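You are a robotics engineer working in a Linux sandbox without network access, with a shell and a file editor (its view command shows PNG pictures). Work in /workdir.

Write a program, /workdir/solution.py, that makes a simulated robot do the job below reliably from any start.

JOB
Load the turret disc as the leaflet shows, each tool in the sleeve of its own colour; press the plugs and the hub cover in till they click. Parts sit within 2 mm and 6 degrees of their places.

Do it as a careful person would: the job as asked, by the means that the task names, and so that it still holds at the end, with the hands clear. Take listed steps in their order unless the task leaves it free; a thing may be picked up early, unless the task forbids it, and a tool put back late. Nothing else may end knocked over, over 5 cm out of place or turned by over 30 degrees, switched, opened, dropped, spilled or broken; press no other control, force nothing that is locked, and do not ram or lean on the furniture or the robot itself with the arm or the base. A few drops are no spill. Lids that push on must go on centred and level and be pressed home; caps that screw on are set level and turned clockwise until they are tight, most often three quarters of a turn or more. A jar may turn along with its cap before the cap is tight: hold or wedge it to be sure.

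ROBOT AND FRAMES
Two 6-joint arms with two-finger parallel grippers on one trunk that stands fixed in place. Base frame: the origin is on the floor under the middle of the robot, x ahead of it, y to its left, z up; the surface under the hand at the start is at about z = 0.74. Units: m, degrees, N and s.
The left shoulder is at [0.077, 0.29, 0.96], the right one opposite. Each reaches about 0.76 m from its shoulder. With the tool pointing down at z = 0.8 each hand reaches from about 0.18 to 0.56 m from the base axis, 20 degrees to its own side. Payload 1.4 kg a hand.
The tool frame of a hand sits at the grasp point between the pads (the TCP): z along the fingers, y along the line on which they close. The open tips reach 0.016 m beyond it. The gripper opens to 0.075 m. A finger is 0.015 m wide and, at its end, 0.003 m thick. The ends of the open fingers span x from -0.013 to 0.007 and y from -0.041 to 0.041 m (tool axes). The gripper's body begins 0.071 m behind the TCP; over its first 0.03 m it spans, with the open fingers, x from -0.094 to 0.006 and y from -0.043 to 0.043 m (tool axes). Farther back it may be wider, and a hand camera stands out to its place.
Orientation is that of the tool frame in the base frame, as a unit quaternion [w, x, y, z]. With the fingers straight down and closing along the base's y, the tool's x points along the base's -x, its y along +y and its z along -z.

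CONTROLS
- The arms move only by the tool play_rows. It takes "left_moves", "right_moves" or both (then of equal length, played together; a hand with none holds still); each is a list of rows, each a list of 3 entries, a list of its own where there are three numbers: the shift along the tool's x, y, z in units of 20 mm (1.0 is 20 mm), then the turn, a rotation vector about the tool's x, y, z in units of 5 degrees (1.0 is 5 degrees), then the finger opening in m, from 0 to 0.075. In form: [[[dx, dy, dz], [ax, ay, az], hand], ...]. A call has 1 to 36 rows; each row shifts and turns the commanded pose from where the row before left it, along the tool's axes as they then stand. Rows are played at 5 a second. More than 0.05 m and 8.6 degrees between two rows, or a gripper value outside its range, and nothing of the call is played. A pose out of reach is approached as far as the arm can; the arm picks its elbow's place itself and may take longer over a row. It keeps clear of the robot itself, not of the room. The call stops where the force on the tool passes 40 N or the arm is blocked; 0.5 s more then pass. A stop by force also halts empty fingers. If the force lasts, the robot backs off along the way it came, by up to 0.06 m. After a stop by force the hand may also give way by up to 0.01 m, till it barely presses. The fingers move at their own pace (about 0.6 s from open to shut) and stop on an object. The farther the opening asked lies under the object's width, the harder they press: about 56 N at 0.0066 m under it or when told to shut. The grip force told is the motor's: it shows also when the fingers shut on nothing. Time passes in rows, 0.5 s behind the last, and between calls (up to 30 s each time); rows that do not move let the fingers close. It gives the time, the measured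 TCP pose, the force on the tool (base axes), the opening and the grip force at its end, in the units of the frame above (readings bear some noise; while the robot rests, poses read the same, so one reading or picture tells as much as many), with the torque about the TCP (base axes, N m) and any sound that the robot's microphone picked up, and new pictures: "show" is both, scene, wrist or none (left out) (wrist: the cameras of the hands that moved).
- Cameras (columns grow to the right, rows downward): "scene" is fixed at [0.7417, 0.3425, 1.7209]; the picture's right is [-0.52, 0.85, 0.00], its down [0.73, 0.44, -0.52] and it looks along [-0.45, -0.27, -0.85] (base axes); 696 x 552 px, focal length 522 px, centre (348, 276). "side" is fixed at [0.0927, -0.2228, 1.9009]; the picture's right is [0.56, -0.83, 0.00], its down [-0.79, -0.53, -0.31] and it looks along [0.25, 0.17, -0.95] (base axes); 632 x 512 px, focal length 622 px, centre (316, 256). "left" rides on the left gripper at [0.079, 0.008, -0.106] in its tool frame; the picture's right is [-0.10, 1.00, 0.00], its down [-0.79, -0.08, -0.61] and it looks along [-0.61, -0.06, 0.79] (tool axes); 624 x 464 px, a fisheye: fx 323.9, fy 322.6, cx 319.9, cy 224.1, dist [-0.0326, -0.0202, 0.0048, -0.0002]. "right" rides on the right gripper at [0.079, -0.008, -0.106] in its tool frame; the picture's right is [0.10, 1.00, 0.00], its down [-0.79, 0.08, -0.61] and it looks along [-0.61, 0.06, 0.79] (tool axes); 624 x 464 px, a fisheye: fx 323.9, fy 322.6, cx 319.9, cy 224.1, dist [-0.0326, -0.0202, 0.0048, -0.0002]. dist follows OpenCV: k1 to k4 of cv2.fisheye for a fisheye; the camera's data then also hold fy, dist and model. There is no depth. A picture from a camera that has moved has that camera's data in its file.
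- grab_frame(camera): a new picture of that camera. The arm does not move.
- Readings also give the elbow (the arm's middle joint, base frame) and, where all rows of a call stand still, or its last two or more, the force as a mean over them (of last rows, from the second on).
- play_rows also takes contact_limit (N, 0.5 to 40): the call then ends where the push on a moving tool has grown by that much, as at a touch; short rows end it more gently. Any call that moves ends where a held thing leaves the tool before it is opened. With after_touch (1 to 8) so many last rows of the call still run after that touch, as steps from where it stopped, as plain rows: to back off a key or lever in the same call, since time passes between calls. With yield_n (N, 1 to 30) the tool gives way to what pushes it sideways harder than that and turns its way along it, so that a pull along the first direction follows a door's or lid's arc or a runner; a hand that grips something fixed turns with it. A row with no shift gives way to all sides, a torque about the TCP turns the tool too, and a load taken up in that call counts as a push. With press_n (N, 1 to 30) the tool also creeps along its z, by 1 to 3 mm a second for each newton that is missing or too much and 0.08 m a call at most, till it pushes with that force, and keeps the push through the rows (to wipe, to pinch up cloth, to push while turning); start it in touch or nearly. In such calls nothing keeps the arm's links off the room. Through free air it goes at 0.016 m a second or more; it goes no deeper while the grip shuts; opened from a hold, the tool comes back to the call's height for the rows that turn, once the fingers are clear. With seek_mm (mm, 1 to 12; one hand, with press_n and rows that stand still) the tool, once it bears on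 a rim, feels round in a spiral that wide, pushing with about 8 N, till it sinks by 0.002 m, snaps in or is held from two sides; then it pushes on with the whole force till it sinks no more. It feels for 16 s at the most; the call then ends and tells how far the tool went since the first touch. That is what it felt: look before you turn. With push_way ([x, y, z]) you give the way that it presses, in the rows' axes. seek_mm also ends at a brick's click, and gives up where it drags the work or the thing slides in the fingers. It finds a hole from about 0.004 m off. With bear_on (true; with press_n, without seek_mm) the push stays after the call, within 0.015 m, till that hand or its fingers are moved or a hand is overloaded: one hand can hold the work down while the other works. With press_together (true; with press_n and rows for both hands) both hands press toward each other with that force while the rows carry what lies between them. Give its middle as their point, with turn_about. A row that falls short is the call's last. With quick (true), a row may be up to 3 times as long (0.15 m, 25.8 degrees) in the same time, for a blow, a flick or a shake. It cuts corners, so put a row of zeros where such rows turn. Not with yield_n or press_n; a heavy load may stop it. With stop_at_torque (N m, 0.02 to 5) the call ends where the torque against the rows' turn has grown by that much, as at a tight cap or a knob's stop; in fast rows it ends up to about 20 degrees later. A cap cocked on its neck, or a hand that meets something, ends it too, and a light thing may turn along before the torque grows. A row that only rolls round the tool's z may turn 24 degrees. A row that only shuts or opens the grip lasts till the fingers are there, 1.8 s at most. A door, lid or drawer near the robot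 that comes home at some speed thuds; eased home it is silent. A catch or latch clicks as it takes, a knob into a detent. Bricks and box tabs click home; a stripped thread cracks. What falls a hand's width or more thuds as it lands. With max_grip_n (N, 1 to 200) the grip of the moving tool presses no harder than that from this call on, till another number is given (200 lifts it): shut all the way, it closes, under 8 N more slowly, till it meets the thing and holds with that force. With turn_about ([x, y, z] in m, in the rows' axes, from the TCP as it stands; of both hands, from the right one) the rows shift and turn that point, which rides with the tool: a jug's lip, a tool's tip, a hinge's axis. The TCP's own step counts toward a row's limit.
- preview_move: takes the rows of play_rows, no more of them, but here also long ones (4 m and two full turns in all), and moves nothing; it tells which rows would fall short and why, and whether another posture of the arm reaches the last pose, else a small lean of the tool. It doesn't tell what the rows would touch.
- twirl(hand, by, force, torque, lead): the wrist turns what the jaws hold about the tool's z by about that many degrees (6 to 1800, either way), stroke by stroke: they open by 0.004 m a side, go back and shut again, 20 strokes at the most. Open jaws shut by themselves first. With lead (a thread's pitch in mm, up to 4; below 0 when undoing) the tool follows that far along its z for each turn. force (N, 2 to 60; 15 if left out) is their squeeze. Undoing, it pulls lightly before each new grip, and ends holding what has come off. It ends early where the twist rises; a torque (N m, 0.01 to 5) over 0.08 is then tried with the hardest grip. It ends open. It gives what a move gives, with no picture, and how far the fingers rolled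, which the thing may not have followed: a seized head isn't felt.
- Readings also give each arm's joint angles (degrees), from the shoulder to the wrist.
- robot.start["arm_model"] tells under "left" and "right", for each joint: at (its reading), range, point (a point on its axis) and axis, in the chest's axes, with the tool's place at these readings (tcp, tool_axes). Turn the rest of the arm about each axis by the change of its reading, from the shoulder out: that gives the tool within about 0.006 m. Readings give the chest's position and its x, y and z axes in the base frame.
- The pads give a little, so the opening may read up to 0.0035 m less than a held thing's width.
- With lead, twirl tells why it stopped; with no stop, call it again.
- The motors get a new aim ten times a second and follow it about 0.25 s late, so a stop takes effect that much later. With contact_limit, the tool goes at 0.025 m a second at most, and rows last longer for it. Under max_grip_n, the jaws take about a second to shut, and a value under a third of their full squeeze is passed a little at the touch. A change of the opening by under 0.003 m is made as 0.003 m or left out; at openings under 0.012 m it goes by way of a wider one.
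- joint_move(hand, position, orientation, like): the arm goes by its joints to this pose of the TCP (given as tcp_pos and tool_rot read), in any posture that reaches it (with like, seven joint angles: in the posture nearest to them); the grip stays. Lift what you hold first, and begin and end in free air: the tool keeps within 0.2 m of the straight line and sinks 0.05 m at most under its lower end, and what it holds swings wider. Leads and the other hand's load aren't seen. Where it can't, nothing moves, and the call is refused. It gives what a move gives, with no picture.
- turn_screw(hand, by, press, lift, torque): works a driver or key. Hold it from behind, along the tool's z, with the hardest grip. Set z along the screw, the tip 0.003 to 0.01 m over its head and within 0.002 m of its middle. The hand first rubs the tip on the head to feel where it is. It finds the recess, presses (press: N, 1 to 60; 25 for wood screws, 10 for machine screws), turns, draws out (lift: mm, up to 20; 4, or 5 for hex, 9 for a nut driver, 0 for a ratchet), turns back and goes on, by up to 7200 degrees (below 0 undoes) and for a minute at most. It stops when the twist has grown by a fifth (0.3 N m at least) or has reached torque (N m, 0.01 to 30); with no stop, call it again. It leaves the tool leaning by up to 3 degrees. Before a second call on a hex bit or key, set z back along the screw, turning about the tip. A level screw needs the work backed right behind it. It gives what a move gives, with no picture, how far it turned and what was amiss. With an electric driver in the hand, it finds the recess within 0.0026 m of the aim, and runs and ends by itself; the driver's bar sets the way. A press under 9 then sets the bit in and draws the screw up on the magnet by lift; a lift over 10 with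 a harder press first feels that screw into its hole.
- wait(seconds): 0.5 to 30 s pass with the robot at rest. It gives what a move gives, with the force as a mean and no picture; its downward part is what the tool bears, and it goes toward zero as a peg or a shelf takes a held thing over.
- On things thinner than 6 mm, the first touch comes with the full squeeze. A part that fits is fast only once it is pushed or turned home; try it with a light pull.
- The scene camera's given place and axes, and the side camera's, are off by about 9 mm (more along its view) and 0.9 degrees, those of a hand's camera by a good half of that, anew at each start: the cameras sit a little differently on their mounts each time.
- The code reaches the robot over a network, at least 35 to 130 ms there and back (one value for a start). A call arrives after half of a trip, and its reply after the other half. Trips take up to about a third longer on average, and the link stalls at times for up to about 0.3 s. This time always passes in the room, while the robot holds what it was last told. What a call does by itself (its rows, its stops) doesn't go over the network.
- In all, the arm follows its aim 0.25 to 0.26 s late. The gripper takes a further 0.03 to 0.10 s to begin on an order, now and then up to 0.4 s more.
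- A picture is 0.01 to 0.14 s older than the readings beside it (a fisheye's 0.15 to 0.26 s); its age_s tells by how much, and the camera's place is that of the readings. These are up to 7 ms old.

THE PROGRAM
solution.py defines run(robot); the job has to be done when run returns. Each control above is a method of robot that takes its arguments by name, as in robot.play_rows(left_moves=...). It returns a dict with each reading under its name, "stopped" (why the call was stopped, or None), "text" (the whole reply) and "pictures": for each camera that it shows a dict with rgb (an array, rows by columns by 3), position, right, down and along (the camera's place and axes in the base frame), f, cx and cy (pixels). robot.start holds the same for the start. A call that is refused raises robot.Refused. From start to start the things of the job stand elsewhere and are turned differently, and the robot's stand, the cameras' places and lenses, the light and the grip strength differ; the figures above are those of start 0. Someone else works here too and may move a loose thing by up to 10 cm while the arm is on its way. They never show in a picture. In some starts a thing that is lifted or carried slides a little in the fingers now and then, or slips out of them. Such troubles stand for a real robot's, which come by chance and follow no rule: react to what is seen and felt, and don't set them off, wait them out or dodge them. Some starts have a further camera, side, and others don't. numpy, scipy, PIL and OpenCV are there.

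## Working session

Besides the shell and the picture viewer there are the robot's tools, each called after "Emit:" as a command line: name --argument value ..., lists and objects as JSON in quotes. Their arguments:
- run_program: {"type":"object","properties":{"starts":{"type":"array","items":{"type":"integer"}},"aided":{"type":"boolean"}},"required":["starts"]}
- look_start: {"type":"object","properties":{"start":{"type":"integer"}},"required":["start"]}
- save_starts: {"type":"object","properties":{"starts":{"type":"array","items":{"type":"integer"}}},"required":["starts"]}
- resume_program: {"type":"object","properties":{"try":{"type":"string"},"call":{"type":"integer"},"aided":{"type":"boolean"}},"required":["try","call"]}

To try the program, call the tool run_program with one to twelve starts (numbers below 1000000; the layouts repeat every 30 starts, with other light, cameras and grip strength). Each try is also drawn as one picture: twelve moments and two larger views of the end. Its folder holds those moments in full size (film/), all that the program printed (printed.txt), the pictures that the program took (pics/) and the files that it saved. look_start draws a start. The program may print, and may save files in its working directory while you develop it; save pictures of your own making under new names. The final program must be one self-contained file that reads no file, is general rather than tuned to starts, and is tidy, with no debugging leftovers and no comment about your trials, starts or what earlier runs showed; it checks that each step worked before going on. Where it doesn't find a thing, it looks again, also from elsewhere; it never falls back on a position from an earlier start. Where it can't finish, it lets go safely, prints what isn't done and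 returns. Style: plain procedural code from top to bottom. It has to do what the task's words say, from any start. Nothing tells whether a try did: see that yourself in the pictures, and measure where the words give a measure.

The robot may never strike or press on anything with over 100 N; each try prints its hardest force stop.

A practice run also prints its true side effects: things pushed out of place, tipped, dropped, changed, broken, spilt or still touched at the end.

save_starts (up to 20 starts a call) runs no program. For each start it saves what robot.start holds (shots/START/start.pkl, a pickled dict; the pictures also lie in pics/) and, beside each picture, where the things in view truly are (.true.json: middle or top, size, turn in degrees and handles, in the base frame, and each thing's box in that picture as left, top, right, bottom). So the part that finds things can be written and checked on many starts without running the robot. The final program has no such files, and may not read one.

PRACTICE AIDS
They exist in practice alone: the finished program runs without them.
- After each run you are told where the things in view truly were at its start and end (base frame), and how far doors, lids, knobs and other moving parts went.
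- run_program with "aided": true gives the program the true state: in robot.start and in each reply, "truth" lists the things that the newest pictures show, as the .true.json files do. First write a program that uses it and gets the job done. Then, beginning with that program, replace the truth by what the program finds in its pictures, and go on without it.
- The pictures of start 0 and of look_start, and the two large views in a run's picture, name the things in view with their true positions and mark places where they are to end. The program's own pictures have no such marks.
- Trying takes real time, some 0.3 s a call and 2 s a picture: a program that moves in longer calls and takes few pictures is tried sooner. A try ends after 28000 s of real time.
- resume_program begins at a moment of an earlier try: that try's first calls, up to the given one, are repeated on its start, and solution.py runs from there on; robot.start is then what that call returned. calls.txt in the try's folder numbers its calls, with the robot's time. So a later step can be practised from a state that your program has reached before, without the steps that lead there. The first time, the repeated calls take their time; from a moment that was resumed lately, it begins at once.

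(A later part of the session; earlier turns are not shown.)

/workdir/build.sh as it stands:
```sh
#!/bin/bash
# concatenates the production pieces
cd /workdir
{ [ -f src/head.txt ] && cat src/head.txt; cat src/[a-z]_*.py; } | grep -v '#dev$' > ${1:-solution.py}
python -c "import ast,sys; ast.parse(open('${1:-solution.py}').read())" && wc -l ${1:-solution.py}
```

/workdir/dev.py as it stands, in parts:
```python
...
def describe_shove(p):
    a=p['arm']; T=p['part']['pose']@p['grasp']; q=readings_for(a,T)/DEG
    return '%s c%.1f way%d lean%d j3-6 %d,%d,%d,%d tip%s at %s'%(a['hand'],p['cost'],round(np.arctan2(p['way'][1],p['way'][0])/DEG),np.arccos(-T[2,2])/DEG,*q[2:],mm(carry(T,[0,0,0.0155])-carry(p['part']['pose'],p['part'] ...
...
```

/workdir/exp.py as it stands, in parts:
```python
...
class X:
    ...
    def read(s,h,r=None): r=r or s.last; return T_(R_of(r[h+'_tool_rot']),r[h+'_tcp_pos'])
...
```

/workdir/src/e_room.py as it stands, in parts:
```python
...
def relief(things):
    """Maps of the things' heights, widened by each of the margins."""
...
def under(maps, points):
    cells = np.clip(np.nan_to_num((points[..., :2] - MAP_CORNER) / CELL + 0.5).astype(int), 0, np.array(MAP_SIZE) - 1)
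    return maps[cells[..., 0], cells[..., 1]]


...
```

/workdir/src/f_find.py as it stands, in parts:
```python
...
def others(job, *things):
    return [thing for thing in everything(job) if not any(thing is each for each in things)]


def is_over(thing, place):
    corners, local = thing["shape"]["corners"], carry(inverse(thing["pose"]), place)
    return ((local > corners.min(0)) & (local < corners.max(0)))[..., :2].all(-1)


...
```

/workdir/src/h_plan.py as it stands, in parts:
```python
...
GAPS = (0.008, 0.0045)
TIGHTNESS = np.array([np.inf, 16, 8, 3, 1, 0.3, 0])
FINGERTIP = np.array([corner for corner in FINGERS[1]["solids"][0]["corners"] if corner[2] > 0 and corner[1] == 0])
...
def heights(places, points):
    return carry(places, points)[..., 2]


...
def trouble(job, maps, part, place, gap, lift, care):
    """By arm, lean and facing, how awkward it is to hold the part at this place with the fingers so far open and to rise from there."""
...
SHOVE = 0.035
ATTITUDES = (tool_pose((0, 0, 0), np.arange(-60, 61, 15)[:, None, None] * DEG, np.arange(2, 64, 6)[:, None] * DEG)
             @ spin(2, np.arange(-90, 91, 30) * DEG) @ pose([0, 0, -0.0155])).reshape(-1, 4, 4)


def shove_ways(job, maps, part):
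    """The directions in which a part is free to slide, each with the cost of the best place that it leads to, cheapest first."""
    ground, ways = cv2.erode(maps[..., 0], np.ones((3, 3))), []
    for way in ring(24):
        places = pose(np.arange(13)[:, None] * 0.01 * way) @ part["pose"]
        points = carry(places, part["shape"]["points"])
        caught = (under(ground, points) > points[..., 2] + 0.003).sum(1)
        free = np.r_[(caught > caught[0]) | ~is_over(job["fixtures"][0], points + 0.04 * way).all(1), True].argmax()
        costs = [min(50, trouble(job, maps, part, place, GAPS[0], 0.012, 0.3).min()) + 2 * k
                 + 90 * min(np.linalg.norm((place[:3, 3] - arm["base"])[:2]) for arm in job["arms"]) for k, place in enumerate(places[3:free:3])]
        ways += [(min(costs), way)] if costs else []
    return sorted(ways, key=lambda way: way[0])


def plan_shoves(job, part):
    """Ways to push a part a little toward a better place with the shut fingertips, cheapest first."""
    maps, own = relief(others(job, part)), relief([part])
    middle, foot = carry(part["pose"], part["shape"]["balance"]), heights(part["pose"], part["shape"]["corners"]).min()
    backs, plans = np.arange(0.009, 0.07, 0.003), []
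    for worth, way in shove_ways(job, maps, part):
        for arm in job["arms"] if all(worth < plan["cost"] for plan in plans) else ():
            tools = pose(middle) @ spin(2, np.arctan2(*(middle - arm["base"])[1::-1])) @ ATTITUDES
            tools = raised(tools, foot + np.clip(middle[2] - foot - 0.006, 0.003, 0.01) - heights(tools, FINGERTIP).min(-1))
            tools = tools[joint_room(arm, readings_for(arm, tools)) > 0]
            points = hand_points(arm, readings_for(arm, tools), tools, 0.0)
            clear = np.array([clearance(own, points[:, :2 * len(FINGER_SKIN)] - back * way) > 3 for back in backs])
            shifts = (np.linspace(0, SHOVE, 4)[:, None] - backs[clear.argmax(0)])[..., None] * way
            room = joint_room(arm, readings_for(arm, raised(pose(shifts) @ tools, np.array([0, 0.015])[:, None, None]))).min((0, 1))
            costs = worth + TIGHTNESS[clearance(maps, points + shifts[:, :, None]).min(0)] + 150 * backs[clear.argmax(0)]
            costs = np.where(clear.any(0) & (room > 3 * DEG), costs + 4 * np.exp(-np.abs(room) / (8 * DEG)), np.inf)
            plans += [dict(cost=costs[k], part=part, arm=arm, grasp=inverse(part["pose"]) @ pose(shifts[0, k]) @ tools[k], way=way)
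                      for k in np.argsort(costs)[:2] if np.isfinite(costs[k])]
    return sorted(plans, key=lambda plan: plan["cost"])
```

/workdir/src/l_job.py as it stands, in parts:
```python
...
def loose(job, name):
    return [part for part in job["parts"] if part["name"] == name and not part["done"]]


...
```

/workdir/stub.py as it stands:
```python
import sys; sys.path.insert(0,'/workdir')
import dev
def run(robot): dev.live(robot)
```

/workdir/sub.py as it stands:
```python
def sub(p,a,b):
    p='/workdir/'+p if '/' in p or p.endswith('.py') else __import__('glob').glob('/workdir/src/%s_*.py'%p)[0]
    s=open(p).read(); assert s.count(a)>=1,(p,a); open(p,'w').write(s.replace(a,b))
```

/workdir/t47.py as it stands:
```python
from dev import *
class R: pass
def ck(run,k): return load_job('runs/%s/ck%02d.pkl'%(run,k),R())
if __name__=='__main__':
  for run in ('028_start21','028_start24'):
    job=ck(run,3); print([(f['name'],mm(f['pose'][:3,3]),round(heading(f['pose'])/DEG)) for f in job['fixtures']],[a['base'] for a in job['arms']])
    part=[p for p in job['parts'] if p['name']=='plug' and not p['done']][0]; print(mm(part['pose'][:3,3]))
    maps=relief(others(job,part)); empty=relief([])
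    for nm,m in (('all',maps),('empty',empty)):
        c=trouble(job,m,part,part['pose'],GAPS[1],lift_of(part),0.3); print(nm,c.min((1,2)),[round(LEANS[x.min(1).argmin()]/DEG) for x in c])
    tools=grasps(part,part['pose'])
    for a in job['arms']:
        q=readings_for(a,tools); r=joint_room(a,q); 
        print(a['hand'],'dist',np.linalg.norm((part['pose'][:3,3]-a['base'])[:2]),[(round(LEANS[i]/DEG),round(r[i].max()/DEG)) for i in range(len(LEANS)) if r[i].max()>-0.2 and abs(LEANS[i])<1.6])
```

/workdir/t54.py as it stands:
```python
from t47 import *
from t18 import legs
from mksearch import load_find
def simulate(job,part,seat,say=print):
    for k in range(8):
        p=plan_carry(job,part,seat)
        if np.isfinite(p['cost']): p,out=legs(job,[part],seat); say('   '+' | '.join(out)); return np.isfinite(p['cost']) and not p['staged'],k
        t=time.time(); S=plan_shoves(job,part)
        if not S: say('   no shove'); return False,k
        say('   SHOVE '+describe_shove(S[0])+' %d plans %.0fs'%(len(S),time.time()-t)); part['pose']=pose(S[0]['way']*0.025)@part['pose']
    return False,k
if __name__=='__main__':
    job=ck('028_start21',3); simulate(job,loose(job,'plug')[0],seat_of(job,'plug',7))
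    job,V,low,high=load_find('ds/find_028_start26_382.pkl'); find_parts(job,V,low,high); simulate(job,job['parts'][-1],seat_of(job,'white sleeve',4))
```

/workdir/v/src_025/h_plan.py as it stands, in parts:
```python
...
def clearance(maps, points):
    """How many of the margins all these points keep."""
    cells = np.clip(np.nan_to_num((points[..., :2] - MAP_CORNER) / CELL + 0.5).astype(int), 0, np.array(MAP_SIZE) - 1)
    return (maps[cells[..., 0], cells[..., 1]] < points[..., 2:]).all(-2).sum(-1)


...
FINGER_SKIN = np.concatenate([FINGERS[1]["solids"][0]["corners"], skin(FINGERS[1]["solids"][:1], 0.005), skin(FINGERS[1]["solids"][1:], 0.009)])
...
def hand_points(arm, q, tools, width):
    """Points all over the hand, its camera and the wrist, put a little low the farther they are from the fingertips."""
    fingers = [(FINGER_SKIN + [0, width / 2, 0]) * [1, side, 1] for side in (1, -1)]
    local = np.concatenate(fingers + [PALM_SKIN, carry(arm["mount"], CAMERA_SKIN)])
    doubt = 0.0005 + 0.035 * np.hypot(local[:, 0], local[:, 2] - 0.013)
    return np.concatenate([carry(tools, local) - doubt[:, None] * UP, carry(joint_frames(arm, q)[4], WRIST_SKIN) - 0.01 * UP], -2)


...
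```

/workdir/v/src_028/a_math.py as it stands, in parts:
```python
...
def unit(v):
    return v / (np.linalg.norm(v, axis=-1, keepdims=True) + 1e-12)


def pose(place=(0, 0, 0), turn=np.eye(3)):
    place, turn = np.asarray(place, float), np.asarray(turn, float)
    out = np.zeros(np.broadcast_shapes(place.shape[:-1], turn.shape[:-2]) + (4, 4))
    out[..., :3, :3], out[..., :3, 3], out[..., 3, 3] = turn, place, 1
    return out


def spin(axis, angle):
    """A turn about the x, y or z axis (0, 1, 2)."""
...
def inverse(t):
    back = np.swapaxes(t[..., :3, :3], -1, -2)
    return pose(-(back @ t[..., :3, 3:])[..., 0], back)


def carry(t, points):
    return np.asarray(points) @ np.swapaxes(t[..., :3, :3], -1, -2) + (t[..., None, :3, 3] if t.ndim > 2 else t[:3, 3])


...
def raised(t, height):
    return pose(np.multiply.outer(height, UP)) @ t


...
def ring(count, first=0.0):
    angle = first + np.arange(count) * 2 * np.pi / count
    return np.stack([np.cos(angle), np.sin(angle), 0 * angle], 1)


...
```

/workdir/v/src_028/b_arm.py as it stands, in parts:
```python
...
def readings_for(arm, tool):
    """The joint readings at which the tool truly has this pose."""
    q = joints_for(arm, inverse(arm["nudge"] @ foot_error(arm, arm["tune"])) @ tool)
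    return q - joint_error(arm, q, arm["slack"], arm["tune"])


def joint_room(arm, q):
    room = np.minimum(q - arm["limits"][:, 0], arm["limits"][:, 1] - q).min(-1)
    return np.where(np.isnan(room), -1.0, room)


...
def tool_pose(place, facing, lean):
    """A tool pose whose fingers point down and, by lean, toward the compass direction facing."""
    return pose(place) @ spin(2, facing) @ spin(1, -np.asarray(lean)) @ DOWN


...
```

```bash
cd /workdir && export OMP_NUM_THREADS=1 OPENBLAS_NUM_THREADS=1 && cat > t55.py <<'E'
from t54 import *
import lib
job=ck('028_start21',3); part=loose(job,'plug')[0]; maps=relief(others(job,part))
print([(round(w,1),round(np.arctan2(v[1],v[0])/DEG)) for w,v in shove_ways(job,maps,part)])
W=shove_ways(job,maps,part); sw=lib.shove_ways
for w,v in W:
    lib.shove_ways=lambda *a:[(w,v)]
    print(round(w,1),[describe_shove(p)[:70] for p in plan_shoves(job,part)[:1]])
lib.shove_ways=sw
X=np.arange(0.50,0.72,0.02);Y=np.arange(-0.2,0.15,0.02)
for x in X[::-1]:
    row=[]
    for y in Y[::-1]:
        P=pose([x,y,TABLE]); pts=carry(P,part['shape']['points'])
        row.append('  #' if (under(maps,pts)[:,0]>TABLE+0.001).any() else '%3.0f'%min(99,trouble(job,maps,part,P,GAPS[0],0.012,0.3).min()))
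    print('%.2f'%x,' '.join(row))
print('    ',' '.join('%3.0f'%(y*100) for y in Y[::-1]))
E
python t55.py
```

```text
[(np.float64(57.4), 105), (np.float64(59.0), 90), (np.float64(60.2), 75), (np.float64(61.0), -90), (np.float64(62.6), 60), (np.float64(63.3), -75), (np.float64(66.0), 30), (np.float64(66.3), -60), (np.float64(67.3), 15), (np.float64(67.7), 45), (np.float64(70.6), -15), (np.float64(71.1), 0), (np.float64(81.1), -45), (np.float64(83.0), -30), (np.float64(105.0), -105)]
57.4 []
59.0 []
60.2 []
61.0 ['left c83.8 way-90 lean31 j3-6 -39,-63,-5,51 tip(-0.0 36.0 -4.1) at (62']
62.6 []
63.3 []
66.0 []
66.3 []
67.3 []
67.7 []
70.6 []
71.1 []
81.1 ['left c94.3 way-45 lean37 j3-6 -19,-81,-16,68 tip(-23.3 23.3 -5.8) at (']
83.0 []
105.0 ['left c127.9 way-105 lean31 j3-6 -46,-60,-5,51 tip(9.3 34.8 -4.1) at (6']
0.70  99  99  13   4   #   #   #   #   #   #   #   #   #   #   #   #   #   #
0.68   3   4  99  11   3  19   4   5   8   7   #   #   #   #   #   #   #   #
0.66  99   6   4   3   3  99   4  19  21  99  99   7   4   2   2   2   #   #
0.64   #  99   5   3   2   2  99  99  99  99  99   6   4   2   1   1   1   3
0.62   #  99   2   1   1   3   7  99  99  99  99  99  99   3   2   1   1   2
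0.60   #  99   1   1   2   4   #   #   #   #   #   #   #  99  99   1   1   1
0.58   #   #   1   1   3   #   #   #   #   #   #   #   #   #   #   #   #   6
0.56   #   #   1   3   #   #   #   #   #   #   #   #   #   #   #   #   #   #
0.54   #   #   1   #   #   #   #   #   #   #   #   #   #   #   #   #   #   #
0.52   #   #   1   #   #   #   #   #   #   #   #   #   #   #   #   #   #   #
0.50   #   #   1   #   #   #   #   #   #   #   #   #   #   #   #   #   #   #
      14  12  10   8   6   4   2  -0  -2  -4  -6  -8 -10 -12 -14 -16 -18 -20
```

```bash
cd /workdir && export OMP_NUM_THREADS=1 OPENBLAS_NUM_THREADS=1 && python - <<'E'
s=open('src/h_plan.py').read()
a=s.index('def plan_shoves')
s=s[:a]+'''def shoves_along(arm, maps, own, part, way, tip):
    """The two best poses from which an arm can push a part along a direction, with its shut tips aimed at a point."""
    tools = pose(tip) @ spin(2, np.arctan2(*(tip - arm["base"])[1::-1])) @ ATTITUDES
    tools = raised(tools, tip[2] - heights(tools, FINGERTIP).min(-1))
    fits = joint_room(arm, readings_for(arm, tools)) > 0
    tools, backs = tools[fits & (fits.cumsum(1) < 5)], np.arange(0.009, 0.07, 0.003)
    points = hand_points(arm, readings_for(arm, tools), tools, 0.0)
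    fingers = points[:, :2 * len(FINGER_SKIN):3]
    clear = np.array([(under(own, fingers - back * way) < fingers[..., 2]).all(1) for back in backs])
    shifts = (np.linspace(0, SHOVE, 3)[:, None] - backs[clear.argmax(0)])[..., None] * way
    room = joint_room(arm, readings_for(arm, raised(pose(shifts) @ tools, np.array([0, 0.015])[:, None, None]))).min((0, 1))
    fits = np.nonzero(clear.any(0) & (room > 3 * DEG))[0]
    costs = TIGHTNESS[clearance(maps, points[fits] + shifts[:, fits, None]).min(0)] + 100 * backs[clear.argmax(0)[fits]]
    costs += 4 * np.exp(-room[fits] / (8 * DEG))
    return [(costs[k], pose(shifts[0, fits[k]]) @ tools[fits[k]]) for k in np.argsort(costs)[:2] if np.isfinite(costs[k])]


def plan_shoves(job, part):
    """Ways to push a part a little toward a better place, cheapest first. It is best pushed low down and at its middle."""
    maps, own, plans = relief(others(job, part)), relief([part])[..., 3], []
    middle, levels = carry(part["pose"], part["shape"]["balance"]), heights(part["pose"], part["shape"]["corners"])
    low = levels.min() + np.clip(middle[2] - levels.min() - 0.006, 0.003, 0.01)
    for worth, way in shove_ways(job, maps, part):
        for height, aside, extra in ((0, 0, 0), (0.4, 0, 3), (0, 1, 3), (0, -1, 3), (0.4, 1, 6), (0.4, -1, 6), (0.65, 0, 7)):
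            tip = np.r_[middle[:2], low + height * (levels.max() - low)] + 0.006 * aside * np.cross(UP, way)
            for arm in job["arms"] if all(worth + extra + 3 < plan["cost"] for plan in plans) else ():
                plans += [dict(cost=worth + extra + cost, part=part, arm=arm, grasp=inverse(part["pose"]) @ tool, way=way)
                          for cost, tool in shoves_along(arm, maps, own, part, way, tip)]
    return sorted(plans, key=lambda plan: plan["cost"])
'''
s=s.replace('''ATTITUDES = (tool_pose((0, 0, 0), np.arange(-60, 61, 15)[:, None, None] * DEG, np.arange(2, 64, 6)[:, None] * DEG)
             @ spin(2, np.arange(-90, 91, 30) * DEG) @ pose([0, 0, -0.0155])).reshape(-1, 4, 4)''','''ATTITUDES = (tool_pose((0, 0, 0), np.arange(-45, 46, 15)[:, None, None] * DEG, np.arange(-6, 64, 4)[:, None] * DEG)
             @ spin(2, np.arange(-100, 101, 25) * DEG) @ pose([0, 0, -0.0155]))''')
open('src/h_plan.py','w').write(s)
E
python t54.py
```

```text
   SHOVE left c68.7 way-90 lean45 j3-6 -38,-72,-31,40 tip(0.0 30.0 3.0) at (620.1 -8.6 753.9) 10 plans 5s
   no shove
 109   found white sleeve (596.1 -57.1 752.1) tilt 82 rating 1.45 share 0.78
   SHOVE right c66.7 way-75 lean25 j3-6 -42,-47,14,-46 tip(0.4 21.8 4.6) at (577.9 -65.2 754.9) 8 plans 5s
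   r c52.7 l-64 w23>18 j56 15,-4>0,-4 | l c11.9 l50 w-32>49 j56 29,-63>-3,-2 g
```

```bash
cd /workdir && export OMP_NUM_THREADS=1 OPENBLAS_NUM_THREADS=1 && python - <<'E'
from sub import sub
s=open('src/h_plan.py').read()
a=s.index('def shove_ways'); b=s.index('def shoves_along')
s=s[:a]+'''def shove_ways(job, maps, part):
    """The straight ways along which a part is free to slide, each with the cost of the place that it leads to, cheapest first."""
    ground, ways = cv2.erode(maps[..., 0], np.ones((3, 3))), []
    for way in ring(24):
        shifts, least = np.arange(14)[:, None] * 0.01 * way, np.inf
        points = carry(pose(shifts) @ part["pose"], part["shape"]["points"])
        caught = (under(ground, points) > points[..., 2] + 0.003).sum(1)
        free = np.r_[(caught > caught[0]) | ~is_over(job["fixtures"][0], points + 0.04 * way).all(1), True].argmax()
        for shift in shifts[3:free:2]:
            place = pose(shift) @ part["pose"]
            cost = min(50, trouble(job, maps, part, place, GAPS[0], 0.012, 0.3).min()) + 70 * np.linalg.norm(shift)
            cost += 90 * min(np.linalg.norm((place[:3, 3] - arm["base"])[:2]) for arm in job["arms"])
            ways += [(cost, shift)] if cost < least - 2 else []
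            least = min(least, cost)
    return sorted(ways, key=lambda way: way[0])


'''+s[b:]
s=s.replace('''def shoves_along(arm, maps, own, part, way, tip):
    """The two best poses from which an arm can push a part along a direction, with its shut tips aimed at a point."""
    tools = pose''','''def shoves_along(arm, maps, own, shift, tip):
    """The two best poses from which an arm can push a part through a whole shift, with its shut tips aimed at a point."""
    way, tools = unit(shift), pose''')
s=s.replace('(np.linspace(0, SHOVE, 3)[:, None]','(np.arange(0, np.linalg.norm(shift) + 0.02, 0.018)[:, None]')
s=s.replace('for worth, way in shove_ways(job, maps, part):','for worth, shift in shove_ways(job, maps, part):')
s=s.replace('np.cross(UP, way)\n            for arm','np.cross(UP, unit(shift))\n            for arm')
s=s.replace('@ tool, way=way)','@ tool, way=unit(shift))').replace('shoves_along(arm, maps, own, part, way, tip)]','shoves_along(arm, maps, own, shift, tip)]')
open('src/h_plan.py','w').write(s)
E
python t54.py
```

```text
   SHOVE left c80.8 way90 lean45 j3-6 -52,-68,-27,45 tip(0.0 -27.0 7.8) at (620.1 -8.6 753.9) 2 plans 18s
   SHOVE left c67.7 way135 lean37 j3-6 -49,-64,-3,46 tip(21.2 -21.2 9.1) at (620.1 16.4 753.9) 17 plans 6s
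   l c10.6 l32 w31>31 j56 -20,-34>3,7 g
 109   found white sleeve (596.1 -57.1 752.1) tilt 82 rating 1.45 share 0.78
   SHOVE right c68.4 way-75 lean25 j3-6 -42,-47,14,-46 tip(0.4 21.8 4.6) at (577.9 -65.2 754.9) 8 plans 6s
   r c52.7 l-64 w23>18 j56 15,-4>0,-4 | l c11.9 l50 w-32>49 j56 29,-63>-3,-2 g
```

```bash
cd /workdir && ls && wc -l src/* && cat stub.py && cat build.sh
```

```text
__pycache__
build.sh
cal.pkl
calv.pkl
dev.py
dfit.py
ds
exp.py
exp2.py
fixes.pkl
kin.py
lib.py
meas.py
mkds.py
mksearch.py
mont.py
oldcal.py
pics
plot.py
pv.py
rb.py
rp.py
runs
sh.py
shapefit.py
shots
solution.py
src
start0
stiff.py
stub.py
sub.py
t1.py
t10.py
t11.py
t12.py
t13.py
t14.py
t15.py
t16.py
t17.py
t18.py
t19.py
t2.py
t20.py
t21.py
t22.py
t23.py
t24.py
t25.py
t26.py
t27.py
t28.py
t3.py
t30.py
t31.py
t32.py
t33.py
t34.py
t35.py
t36.py
t37.py
t38.py
t39.py
t4.py
t40.py
t41.py
t42.py
t43.py
t44.py
t45.py
t46.py
t47.py
t48.py
t49.py
t5.py
t50.py
t51.py
t52.py
t53.py
t54.py
t55.py
t6.py
t7.py
t8.py
t9.py
v
vis.py
      0 src/__pycache__
    125 src/a_math.py
    170 src/b_arm.py
    155 src/c_shapes.py
    191 src/d_vision.py
     85 src/e_calib.py
     66 src/e_room.py
    201 src/f_find.py
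     52 src/g_survey.py
    180 src/h_plan.py
     98 src/i_move.py
    115 src/j_look.py
    228 src/k_handle.py
    117 src/l_job.py
   1783 totalwc: src/__pycache__: Is a directory
```

```bash
cd /workdir && cat stub.py build.sh dev.py && cat src/a_math.py src/b_arm.py
```

```text
import sys; sys.path.insert(0,'/workdir')
import dev
def run(robot): dev.live(robot)
#!/bin/bash
# concatenates the production pieces
cd /workdir
{ [ -f src/head.txt ] && cat src/head.txt; cat src/[a-z]_*.py; } | grep -v '#dev$' > ${1:-solution.py}
python -c "import ast,sys; ast.parse(open('${1:-solution.py}').read())" && wc -l ${1:-solution.py}
"""dev driver: exec'd after lib"""
from lib import *
import lib, os
STATE=dict(job=None,t0=time.time(),views=None,aided=None)
def mm(v): return '('+' '.join('%.1f'%(x*1000) for x in v)+')'
def deg(v): return '['+' '.join('%.1f'%(x/DEG) for x in v)+']'
def note(*a):
    j=STATE['job']; print(('%4d'%j['robot'].n) if j else '   -',*a,flush=True)
def note_reply(job,arm,r):
    STATE['job']=job; STATE['reply']=r; e=extra(r)
    e=' | '.join(x for x in e.split(' | ') if not x.startswith(('pictures','picture','played','force, mean','left','right')) or 'reach' in x or 'short' in x)
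    if r['stopped'] or 'heard' in e or 'reach' in r['text'] or 'short' in r['text']: note('    !',r['stopped'],e[:230])
def keep_view(job,view):
    if STATE['views'] is not None: STATE['views'].append(dict(view,n=job['robot'].n,things=[dict(t) for t in everything(job)],live=everything(job),truth=STATE['reply'].get('truth')))
    return view
def describe(p):
    a=p['arm']; T=p['part']['pose']@p['grasp']; q0=readings_for(a,T)/DEG; q1=readings_for(a,p['goal']@p['grasp'])/DEG
    return '%s c%.1f lean%d j456 %d,%d,%d>%d,%d,%d gap%.0f at %s%s'%(a['hand'],p['cost'],round(LEANS[p['choice'][1]]/DEG),*q0[3:],*q1[3:],p['gap']*1000,mm(p['part']['pose'][:3,3]),' STAGED '+mm(p['goal'][:2,3]) if p['staged'] else '')
def describe_shove(p):
    a=p['arm']; T=p['part']['pose']@p['grasp']; q=readings_for(a,T)/DEG
    return '%s c%.1f way%d lean%d j3-6 %d,%d,%d,%d tip%s at %s'%(a['hand'],p['cost'],round(np.arctan2(p['way'][1],p['way'][0])/DEG),np.arccos(-T[2,2])/DEG,*q[2:],mm(carry(T,[0,0,0.0155])-carry(p['part']['pose'],p['part']['shape']['balance'])),mm(carry(p['part']['pose'],p['part']['shape']['balance'])))
for _n in ('describe_shove','mm','deg','note','note_reply','keep_view','describe'): setattr(lib,_n,globals()[_n])
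def save_job(job,path):
    j={k:v for k,v in job.items() if k not in('robot','candidates')}; j['n']=job['robot'].n
    keep=[v.pop('rgb',None) for v in job['views']]
    pickle.dump(j,open(path,'wb'))
    for v,k in zip(job['views'],keep): v['rgb']=k
def load_job(path,robot):
    job=pickle.load(open(path,'rb')); job['robot']=robot; robot.n=job.pop('n'); STATE['job']=job
    for t in everything(job): t['shape']=SHAPES[t['name']]
    return job
def drive(robot,resume=None,upto=99):
    """resume=(checkpoint file, step index)"""
    step=lib.do_step; count=[0]
    def do_step(job,name,station):
        k=count[0]; count[0]+=1
        if resume and k<resume[1] or k>=upto: return True
        if not isinstance(robot,Replay): save_job(job,'ck%02d.pkl'%k)
        note('STEP',k,name,station,'sim %.0f real %.0f cpu %.0f'%(STATE.get('reply',{}).get('time',0),time.time()-STATE['t0'],time.process_time()))
        return step(job,name,station)
    lib.do_step=do_step
    if resume: lib.survey=lambda r: load_job(resume[0],r)
    try: lib.run(robot)
    except EOFError: pass
    except Exception:
        import traceback; traceback.print_exc(file=sys.stdout)
    note('END sim %.0f real %.0f cpu %.0f'%(STATE.get('reply',{}).get('time',0),time.time()-STATE['t0'],time.process_time()))
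def live(robot,**kw):
    sys.stdout=open('out.txt','w',buffering=1); drive(Log(robot),**kw)
class Replay:
    """plays back a log; n0 = call count at which the log began"""
    def __init__(s,run,n0=0,stop=10**9):
        s.f=open('/workdir/runs/%s/log.pkl'%run,'rb'); s.start=s.next()[2]; s.n=n0; s.at=n0; s.stop=stop; s.Refused=KeyError
    def next(s,decode=True):
        n,kw,r=pickle.load(s.f)
        for p in r['pictures'].values() if decode else (): p['rgb']=cv2.imdecode(p.pop('png'),cv2.IMREAD_COLOR)
        return n,kw,r
    def __getattr__(s,name):
        def f(**kw):
            if s.n>=s.stop: raise EOFError
            while s.at<s.n: s.next(False); s.at+=1
            n,k,r=s.next(); s.n+=1; s.at+=1
            if n!=name or k.get('show')!=kw.get('show'): print('REPLAY DIVERGED',s.n); raise EOFError
            return r
        return f
import numpy as np
import cv2
from scipy.ndimage import gaussian_filter, gaussian_filter1d, maximum_filter
from scipy.optimize import least_squares
from scipy.spatial import ConvexHull
from scipy.spatial.transform import Rotation

DEG = np.pi / 180
HANDS = ("left", "right")
UP = np.array([0.0, 0.0, 1.0])
DOWN = np.diag([-1.0, 1.0, -1.0, 1.0])


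# ---------------------------------------------------------------- poses (4 x 4 matrices, or stacks of them)

def unit(v):
    return v / (np.linalg.norm(v, axis=-1, keepdims=True) + 1e-12)


def pose(place=(0, 0, 0), turn=np.eye(3)):
    place, turn = np.asarray(place, float), np.asarray(turn, float)
    out = np.zeros(np.broadcast_shapes(place.shape[:-1], turn.shape[:-2]) + (4, 4))
    out[..., :3, :3], out[..., :3, 3], out[..., 3, 3] = turn, place, 1
    return out


def spin(axis, angle):
    """A turn about the x, y or z axis (0, 1, 2)."""
    i, j = (axis + 1) % 3, (axis + 2) % 3
    out = np.zeros(np.shape(angle) + (4, 4)) + np.eye(4)
    out[..., i, i] = out[..., j, j] = np.cos(angle)
    out[..., j, i], out[..., i, j] = np.sin(angle), -np.sin(angle)
    return out


def inverse(t):
    back = np.swapaxes(t[..., :3, :3], -1, -2)
    return pose(-(back @ t[..., :3, 3:])[..., 0], back)


def carry(t, points):
    return np.asarray(points) @ np.swapaxes(t[..., :3, :3], -1, -2) + (t[..., None, :3, 3] if t.ndim > 2 else t[:3, 3])


def from_six(v):
    return pose(v[..., :3], Rotation.from_rotvec(v[..., 3:]).as_matrix())


def to_six(t):
    return np.concatenate([t[..., :3, 3], Rotation.from_matrix(t[..., :3, :3]).as_rotvec()], -1)


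def raised(t, height):
    return pose(np.multiply.outer(height, UP)) @ t


def wrapped(angle):
    return (angle + np.pi) % (2 * np.pi) - np.pi


def heading(t):
    return np.arctan2(t[..., 1, 0], t[..., 0, 0])


def slant(t):
    return np.arccos(np.clip(t[..., 2, 2], -1, 1))


def ring(count, first=0.0):
    angle = first + np.arange(count) * 2 * np.pi / count
    return np.stack([np.cos(angle), np.sin(angle), 0 * angle], 1)


# ---------------------------------------------------------------- arm kinematics

# How near to straight the elbow may be planned, and how near it may be commanded when the arm trails.
STRAIGHTEST, STRAIGHTEST_COMMAND = -60 * DEG, -69 * DEG


def make_arm(start, hand):
    """Link lengths and joint ranges, with the joints counted from upper arm upright and tool down."""
    model, used = start["arm_model"][hand], [0, 1, 3, 4, 5, 6]
    zero = np.array([0, 0, 90, 90, 90, 0]) * DEG
    chest = pose(start["chest position"])
    frame, points, signs = chest, [], []
    for k, j in enumerate(used):
        axis, point = unit(np.array(model["axis"][j])), np.array(model["point"][j])
        points.append(carry(frame, point))
        signs.append(np.sign((frame[:3, :3] @ axis).sum()))
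        frame = frame @ pose(point, Rotation.from_rotvec(axis * (zero[k] - model["at"][j] * DEG)).as_matrix()) @ pose(-point)
    wrist = np.array([points[5][0], points[5][1], points[4][2]])
    links = np.diff([[*points[0][:2], points[1][2]], points[1], points[2], points[3], wrist, carry(frame, model["tcp"])], axis=0)
    limits = np.sort((np.array(model["range"])[used] * DEG - zero[:, None]) * np.array(signs)[:, None], 1)
    commands = limits + [DEG / 2, -DEG / 2]
    limits[2, 0], commands[2, 0] = STRAIGHTEST, STRAIGHTEST_COMMAND
    return dict(hand=hand, base=np.array([*points[0][:2], points[1][2]]), links=links * [1, 0, 1], limits=limits, commands=commands)


def joint_frames(arm, q):
    frames = [pose(arm["base"]) @ spin(2, q[..., 0])]
    for k, axis in enumerate((1, 1, 1, 0)):
        frames.append(frames[-1] @ pose(arm["links"][k]) @ spin(axis, q[..., k + 1]))
    return frames + [frames[-1] @ spin(2, q[..., 5]) @ pose(arm["links"][4]) @ DOWN]


def forward(arm, q):
    return joint_frames(arm, q)[-1]


def joints_for(arm, tool):
    """Joint angles for a tool pose; NaN where the arm is too short."""
    _, upper, fore, drop, grip = arm["links"]
    wrist = tool @ DOWN @ pose(-grip)
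    x, y, z = np.moveaxis(wrist[..., :3, 3] - arm["base"], -1, 0)
    yaw = np.arctan2(y, x)
    m = spin(2, -yaw) @ wrist
    pitch = np.arctan2(m[..., 0, 2], m[..., 2, 2])
    out = np.hypot(x, y) - arm["links"][0, 0] - drop[2] * np.sin(pitch)
    up = z - drop[2] * np.cos(pitch)
    a, b, span = np.linalg.norm(upper), np.linalg.norm(fore), np.hypot(out, up)
    cosine = (a * a + span * span - b * b) / (2 * a * span)
    shoulder = np.arctan2(out, up) - np.arccos(np.where(np.abs(cosine) < 1.002, np.clip(cosine, -1, 1), np.nan))
    forearm = np.arctan2(out - a * np.sin(shoulder), up - a * np.cos(shoulder)) - np.arctan2(fore[0], fore[2])
    return np.stack([yaw, shoulder, forearm - shoulder, wrapped(pitch - forearm), -np.arcsin(np.clip(m[..., 1, 2], -1, 1)),
                     np.arctan2(m[..., 1, 0], m[..., 1, 1])], -1)


# ---------------------------------------------------------------- where a hand truly is

# Per arm: 6 joint offsets, 4 sags (rad per 100 N m), 6 for the camera's mount, 6 for the arm's foot.
TUNE_MEAN = np.r_[np.zeros(6), 0.04, -0.2, 0.8, 1.7, np.zeros(10), -0.65 * DEG, 0]
TUNE_SPREAD = np.r_[np.array([0.8, 0.8, 0.8, 2, 2, 3]) * DEG, 0.08, 0.15, 0.4, 0.8,
                    0.004, 0.004, 0.007, [0.4 * DEG] * 3, 0.001, 0.001, 0.002, 0.4 * DEG, 0.4 * DEG, 0.01 * DEG]
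BACKLASH = 0.12 * DEG
STIFFNESS = np.array([80, 80, 80, 10, 10, 10])


def gravity_load(arm, q):
    frames = joint_frames(arm, q)
    at = [f[..., :3, 3] for f in frames]
    masses = (((at[2] + at[3]) / 2, 1.0, 2), (at[3], 0.5, 3), (at[4], 0.4, 4), ((frames[5] @ [-0.044, 0, -0.1, 1])[..., :3], 0.7, 5))
    return np.stack([sum((np.cross(centre - at[j], -9.81 * kg * UP) * frames[j][..., :3, axis]).sum(-1)
                         for centre, kg, link in masses if link >= j) for j, axis in ((1, 1), (2, 1), (3, 1), (4, 0))], -1)


def joint_error(arm, q, slack, tune):
    error = tune[:6] + 0 * q
    error[..., 1:5] += gravity_load(arm, q) * tune[6:10] / 100
    error[..., 0] -= BACKLASH * slack
    return error


def foot_error(arm, tune):
    return pose(arm["base"]) @ from_six(tune[16:]) @ pose(-arm["base"])


def modelled_tool(arm, q, slack, tune):
    return foot_error(arm, tune) @ forward(arm, q + joint_error(arm, q, slack, tune))


def camera_mount(arm, tune):
    return arm["mount"] @ from_six(tune[10:16])


def tool_now(arm):
    return arm["nudge"] @ modelled_tool(arm, arm["joints"], arm["slack"], arm["tune"])


def readings_for(arm, tool):
    """The joint readings at which the tool truly has this pose."""
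    q = joints_for(arm, inverse(arm["nudge"] @ foot_error(arm, arm["tune"])) @ tool)
    return q - joint_error(arm, q, arm["slack"], arm["tune"])


def joint_room(arm, q):
    room = np.minimum(q - arm["limits"][:, 0], arm["limits"][:, 1] - q).min(-1)
    return np.where(np.isnan(room), -1.0, room)


def push_offsets(arm, q, point):
    """How far each joint must be commanded past its angle for each newton of downward push at a point."""
    frames = joint_frames(arm, q)
    axes = [(frames[min(k, 4)][:3, axis], frames[min(k, 4)][:3, 3]) for k, axis in enumerate((2, 1, 1, 1, 0, 2))]
    return np.array([-np.cross(axis, point - pivot)[2] for axis, pivot in axes]) / STIFFNESS


def tool_pose(place, facing, lean):
    """A tool pose whose fingers point down and, by lean, toward the compass direction facing."""
    return pose(place) @ spin(2, facing) @ spin(1, -np.asarray(lean)) @ DOWN


def told_camera(picture):
    axes = np.stack([picture["right"], picture["down"], picture["along"]], 1)
    return pose(picture["position"], Rotation.from_matrix(axes).as_matrix())


def told_tool(reply, hand):
    return pose(reply[hand + "_tcp_pos"], Rotation.from_quat(np.roll(reply[hand + "_tool_rot"], -1)).as_matrix())


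def take_readings(arm, reply):
    hand = arm["hand"]
    told = told_tool(reply, hand)
    if hand in reply["pictures"]:
        camera = told_camera(reply["pictures"][hand])
        arm["pictures"] += 1
        arm["mount"] = arm["mount"] @ from_six(to_six(inverse(told @ arm["mount"]) @ camera) / arm["pictures"])
        told = camera @ inverse(arm["mount"])
    q = joints_for(arm, told)
    arm["slack"] = np.clip(arm["slack"] + (q[0] - arm["joints"][0]) / BACKLASH, -1, 1)
    arm.update(joints=q, width=reply[hand + "_width"])


def start_arm(start, hand):
    arm, told = make_arm(start, hand), told_tool(start, hand)
    arm.update(side=1 if hand == "left" else -1, tune=TUNE_MEAN.copy(), nudge=np.eye(4), joints=joints_for(arm, told), trail=np.zeros(6),
               command=joints_for(arm, told), parked=True, slack=0.0, opening=min(start[hand + "_width"], 0.075), held=None, pictures=0, fixes=[], finger_fixes=[],
               mount=inverse(told) @ told_camera(start["pictures"][hand]))
    take_readings(arm, start)
    return arm


# ---------------------------------------------------------------- moving

class Dropped(Exception):
    """The held part has left the hand, or has caught on something and must be let go."""


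def rows_along(arm, path, opening):
    tools = forward(arm, np.concatenate([arm["command"][None], path]))
    steps = to_six(inverse(tools[:-1]) @ tools[1:])
    return {arm["hand"] + "_moves": [[(s[:3] / 0.02).tolist(), (s[3:] / (5 * DEG)).tolist(), float(opening)] for s in steps]}


def come_to_rest(job, arm, reply):
    """After a call was cut short, makes the pose that the hand has got to its commanded pose."""
    hand = arm["hand"]
    arm["command"], arm["trail"] = arm["joints"], np.zeros(6)
    try:
        job["robot"].joint_move(hand=hand, position=reply[hand + "_tcp_pos"], orientation=reply[hand + "_tool_rot"],
                                like=reply[hand + "_joint angles"])
    except job["robot"].Refused:
        job["robot"].wait(seconds=0.5)


def play(job, arm, path, picture=False):
    """Commands these joint angles, one set a row, and returns the last reply. Raises Dropped if the hand has lost its load."""
    path = np.array(list(path) + [path[-1]] * 2 * picture)
    while len(path):
        batch, path = path[:36], path[36:]
        reply = job["robot"].play_rows(**rows_along(arm, batch, arm["opening"]), show="wrist" if picture and not len(path) else "none")
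        for each in job["arms"]:
            take_readings(each, reply)
        job["clicked"] |= any(line.startswith("heard") and ("snap" in line or "click" in line) for line in reply["text"].split("\n"))
        arm["command"] = batch[-1]
        note_reply(job, arm, reply)  #dev
        cut_short = reply["stopped"] or "out of reach" in reply["text"]
        if cut_short:
            come_to_rest(job, arm, reply)
        if arm["held"] and (arm["width"] < arm["held_width"] / 2 or "left the tool" in reply["text"]):
            raise Dropped
        if cut_short:
            return dict(play(job, arm, [arm["command"]], True), stopped=reply["stopped"]) if picture else reply
    return reply


def joint_path(arm, stops, pace=1.0):
    """Joint angles along straight lines through the stops, eased in and out and spaced to suit the rows."""
    fine = np.concatenate([stops[:1]] + [np.linspace(a, b, 40)[1:] for a, b in zip(stops[:-1], stops[1:])])
    tools = forward(arm, fine)
    steps = to_six(inverse(tools[:-1]) @ tools[1:])
    rows = np.maximum(np.linalg.norm(steps[:, :3], axis=1) / 0.04, np.linalg.norm(steps[:, 3:], axis=1) / (7.5 * DEG)) / pace
    rows = np.maximum(rows, np.abs(np.diff(fine[:, 1:4], axis=0)).max(1) / (5.5 * DEG))
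    rows = np.r_[0, np.cumsum(rows + 1e-9)]
    count = int(np.ceil(rows[-1])) + 2
    speed = np.minimum(np.minimum(np.arange(1, count + 1), np.arange(count, 0, -1)) / 2.5, 1)
    speed = speed if speed.sum() >= rows[-1] else np.insert(speed, count // 2, 1)
    return np.stack([np.interp(np.cumsum(speed) / speed.sum() * rows[-1], rows, joint) for joint in fine.T], 1)


def set_opening(job, arm, opening, picture=False):
    arm["opening"] = min(opening, 0.075)
    return play(job, arm, [arm["command"]], picture)


def swing(job, arm, stops, picture=False, pace=1.0):
    """Moves through these joint angles, leaving out those that the arm cannot take."""
    stops = [np.clip(q, *arm["commands"].T) for q in stops if not np.isnan(q).any()]
    return play(job, arm, joint_path(arm, np.array([arm["command"], *stops]), pace), picture)


def round_foot(arm, azimuth, radius, height, turn, lean):
    """A tool pose given about the arm's foot, with the angles in degrees toward the arm's own side."""
    azimuth = arm["side"] * azimuth * DEG
    return tool_pose([*(arm["base"] + radius * ring(1, azimuth)[0])[:2], height], azimuth + arm["side"] * turn * DEG, lean * DEG)
```

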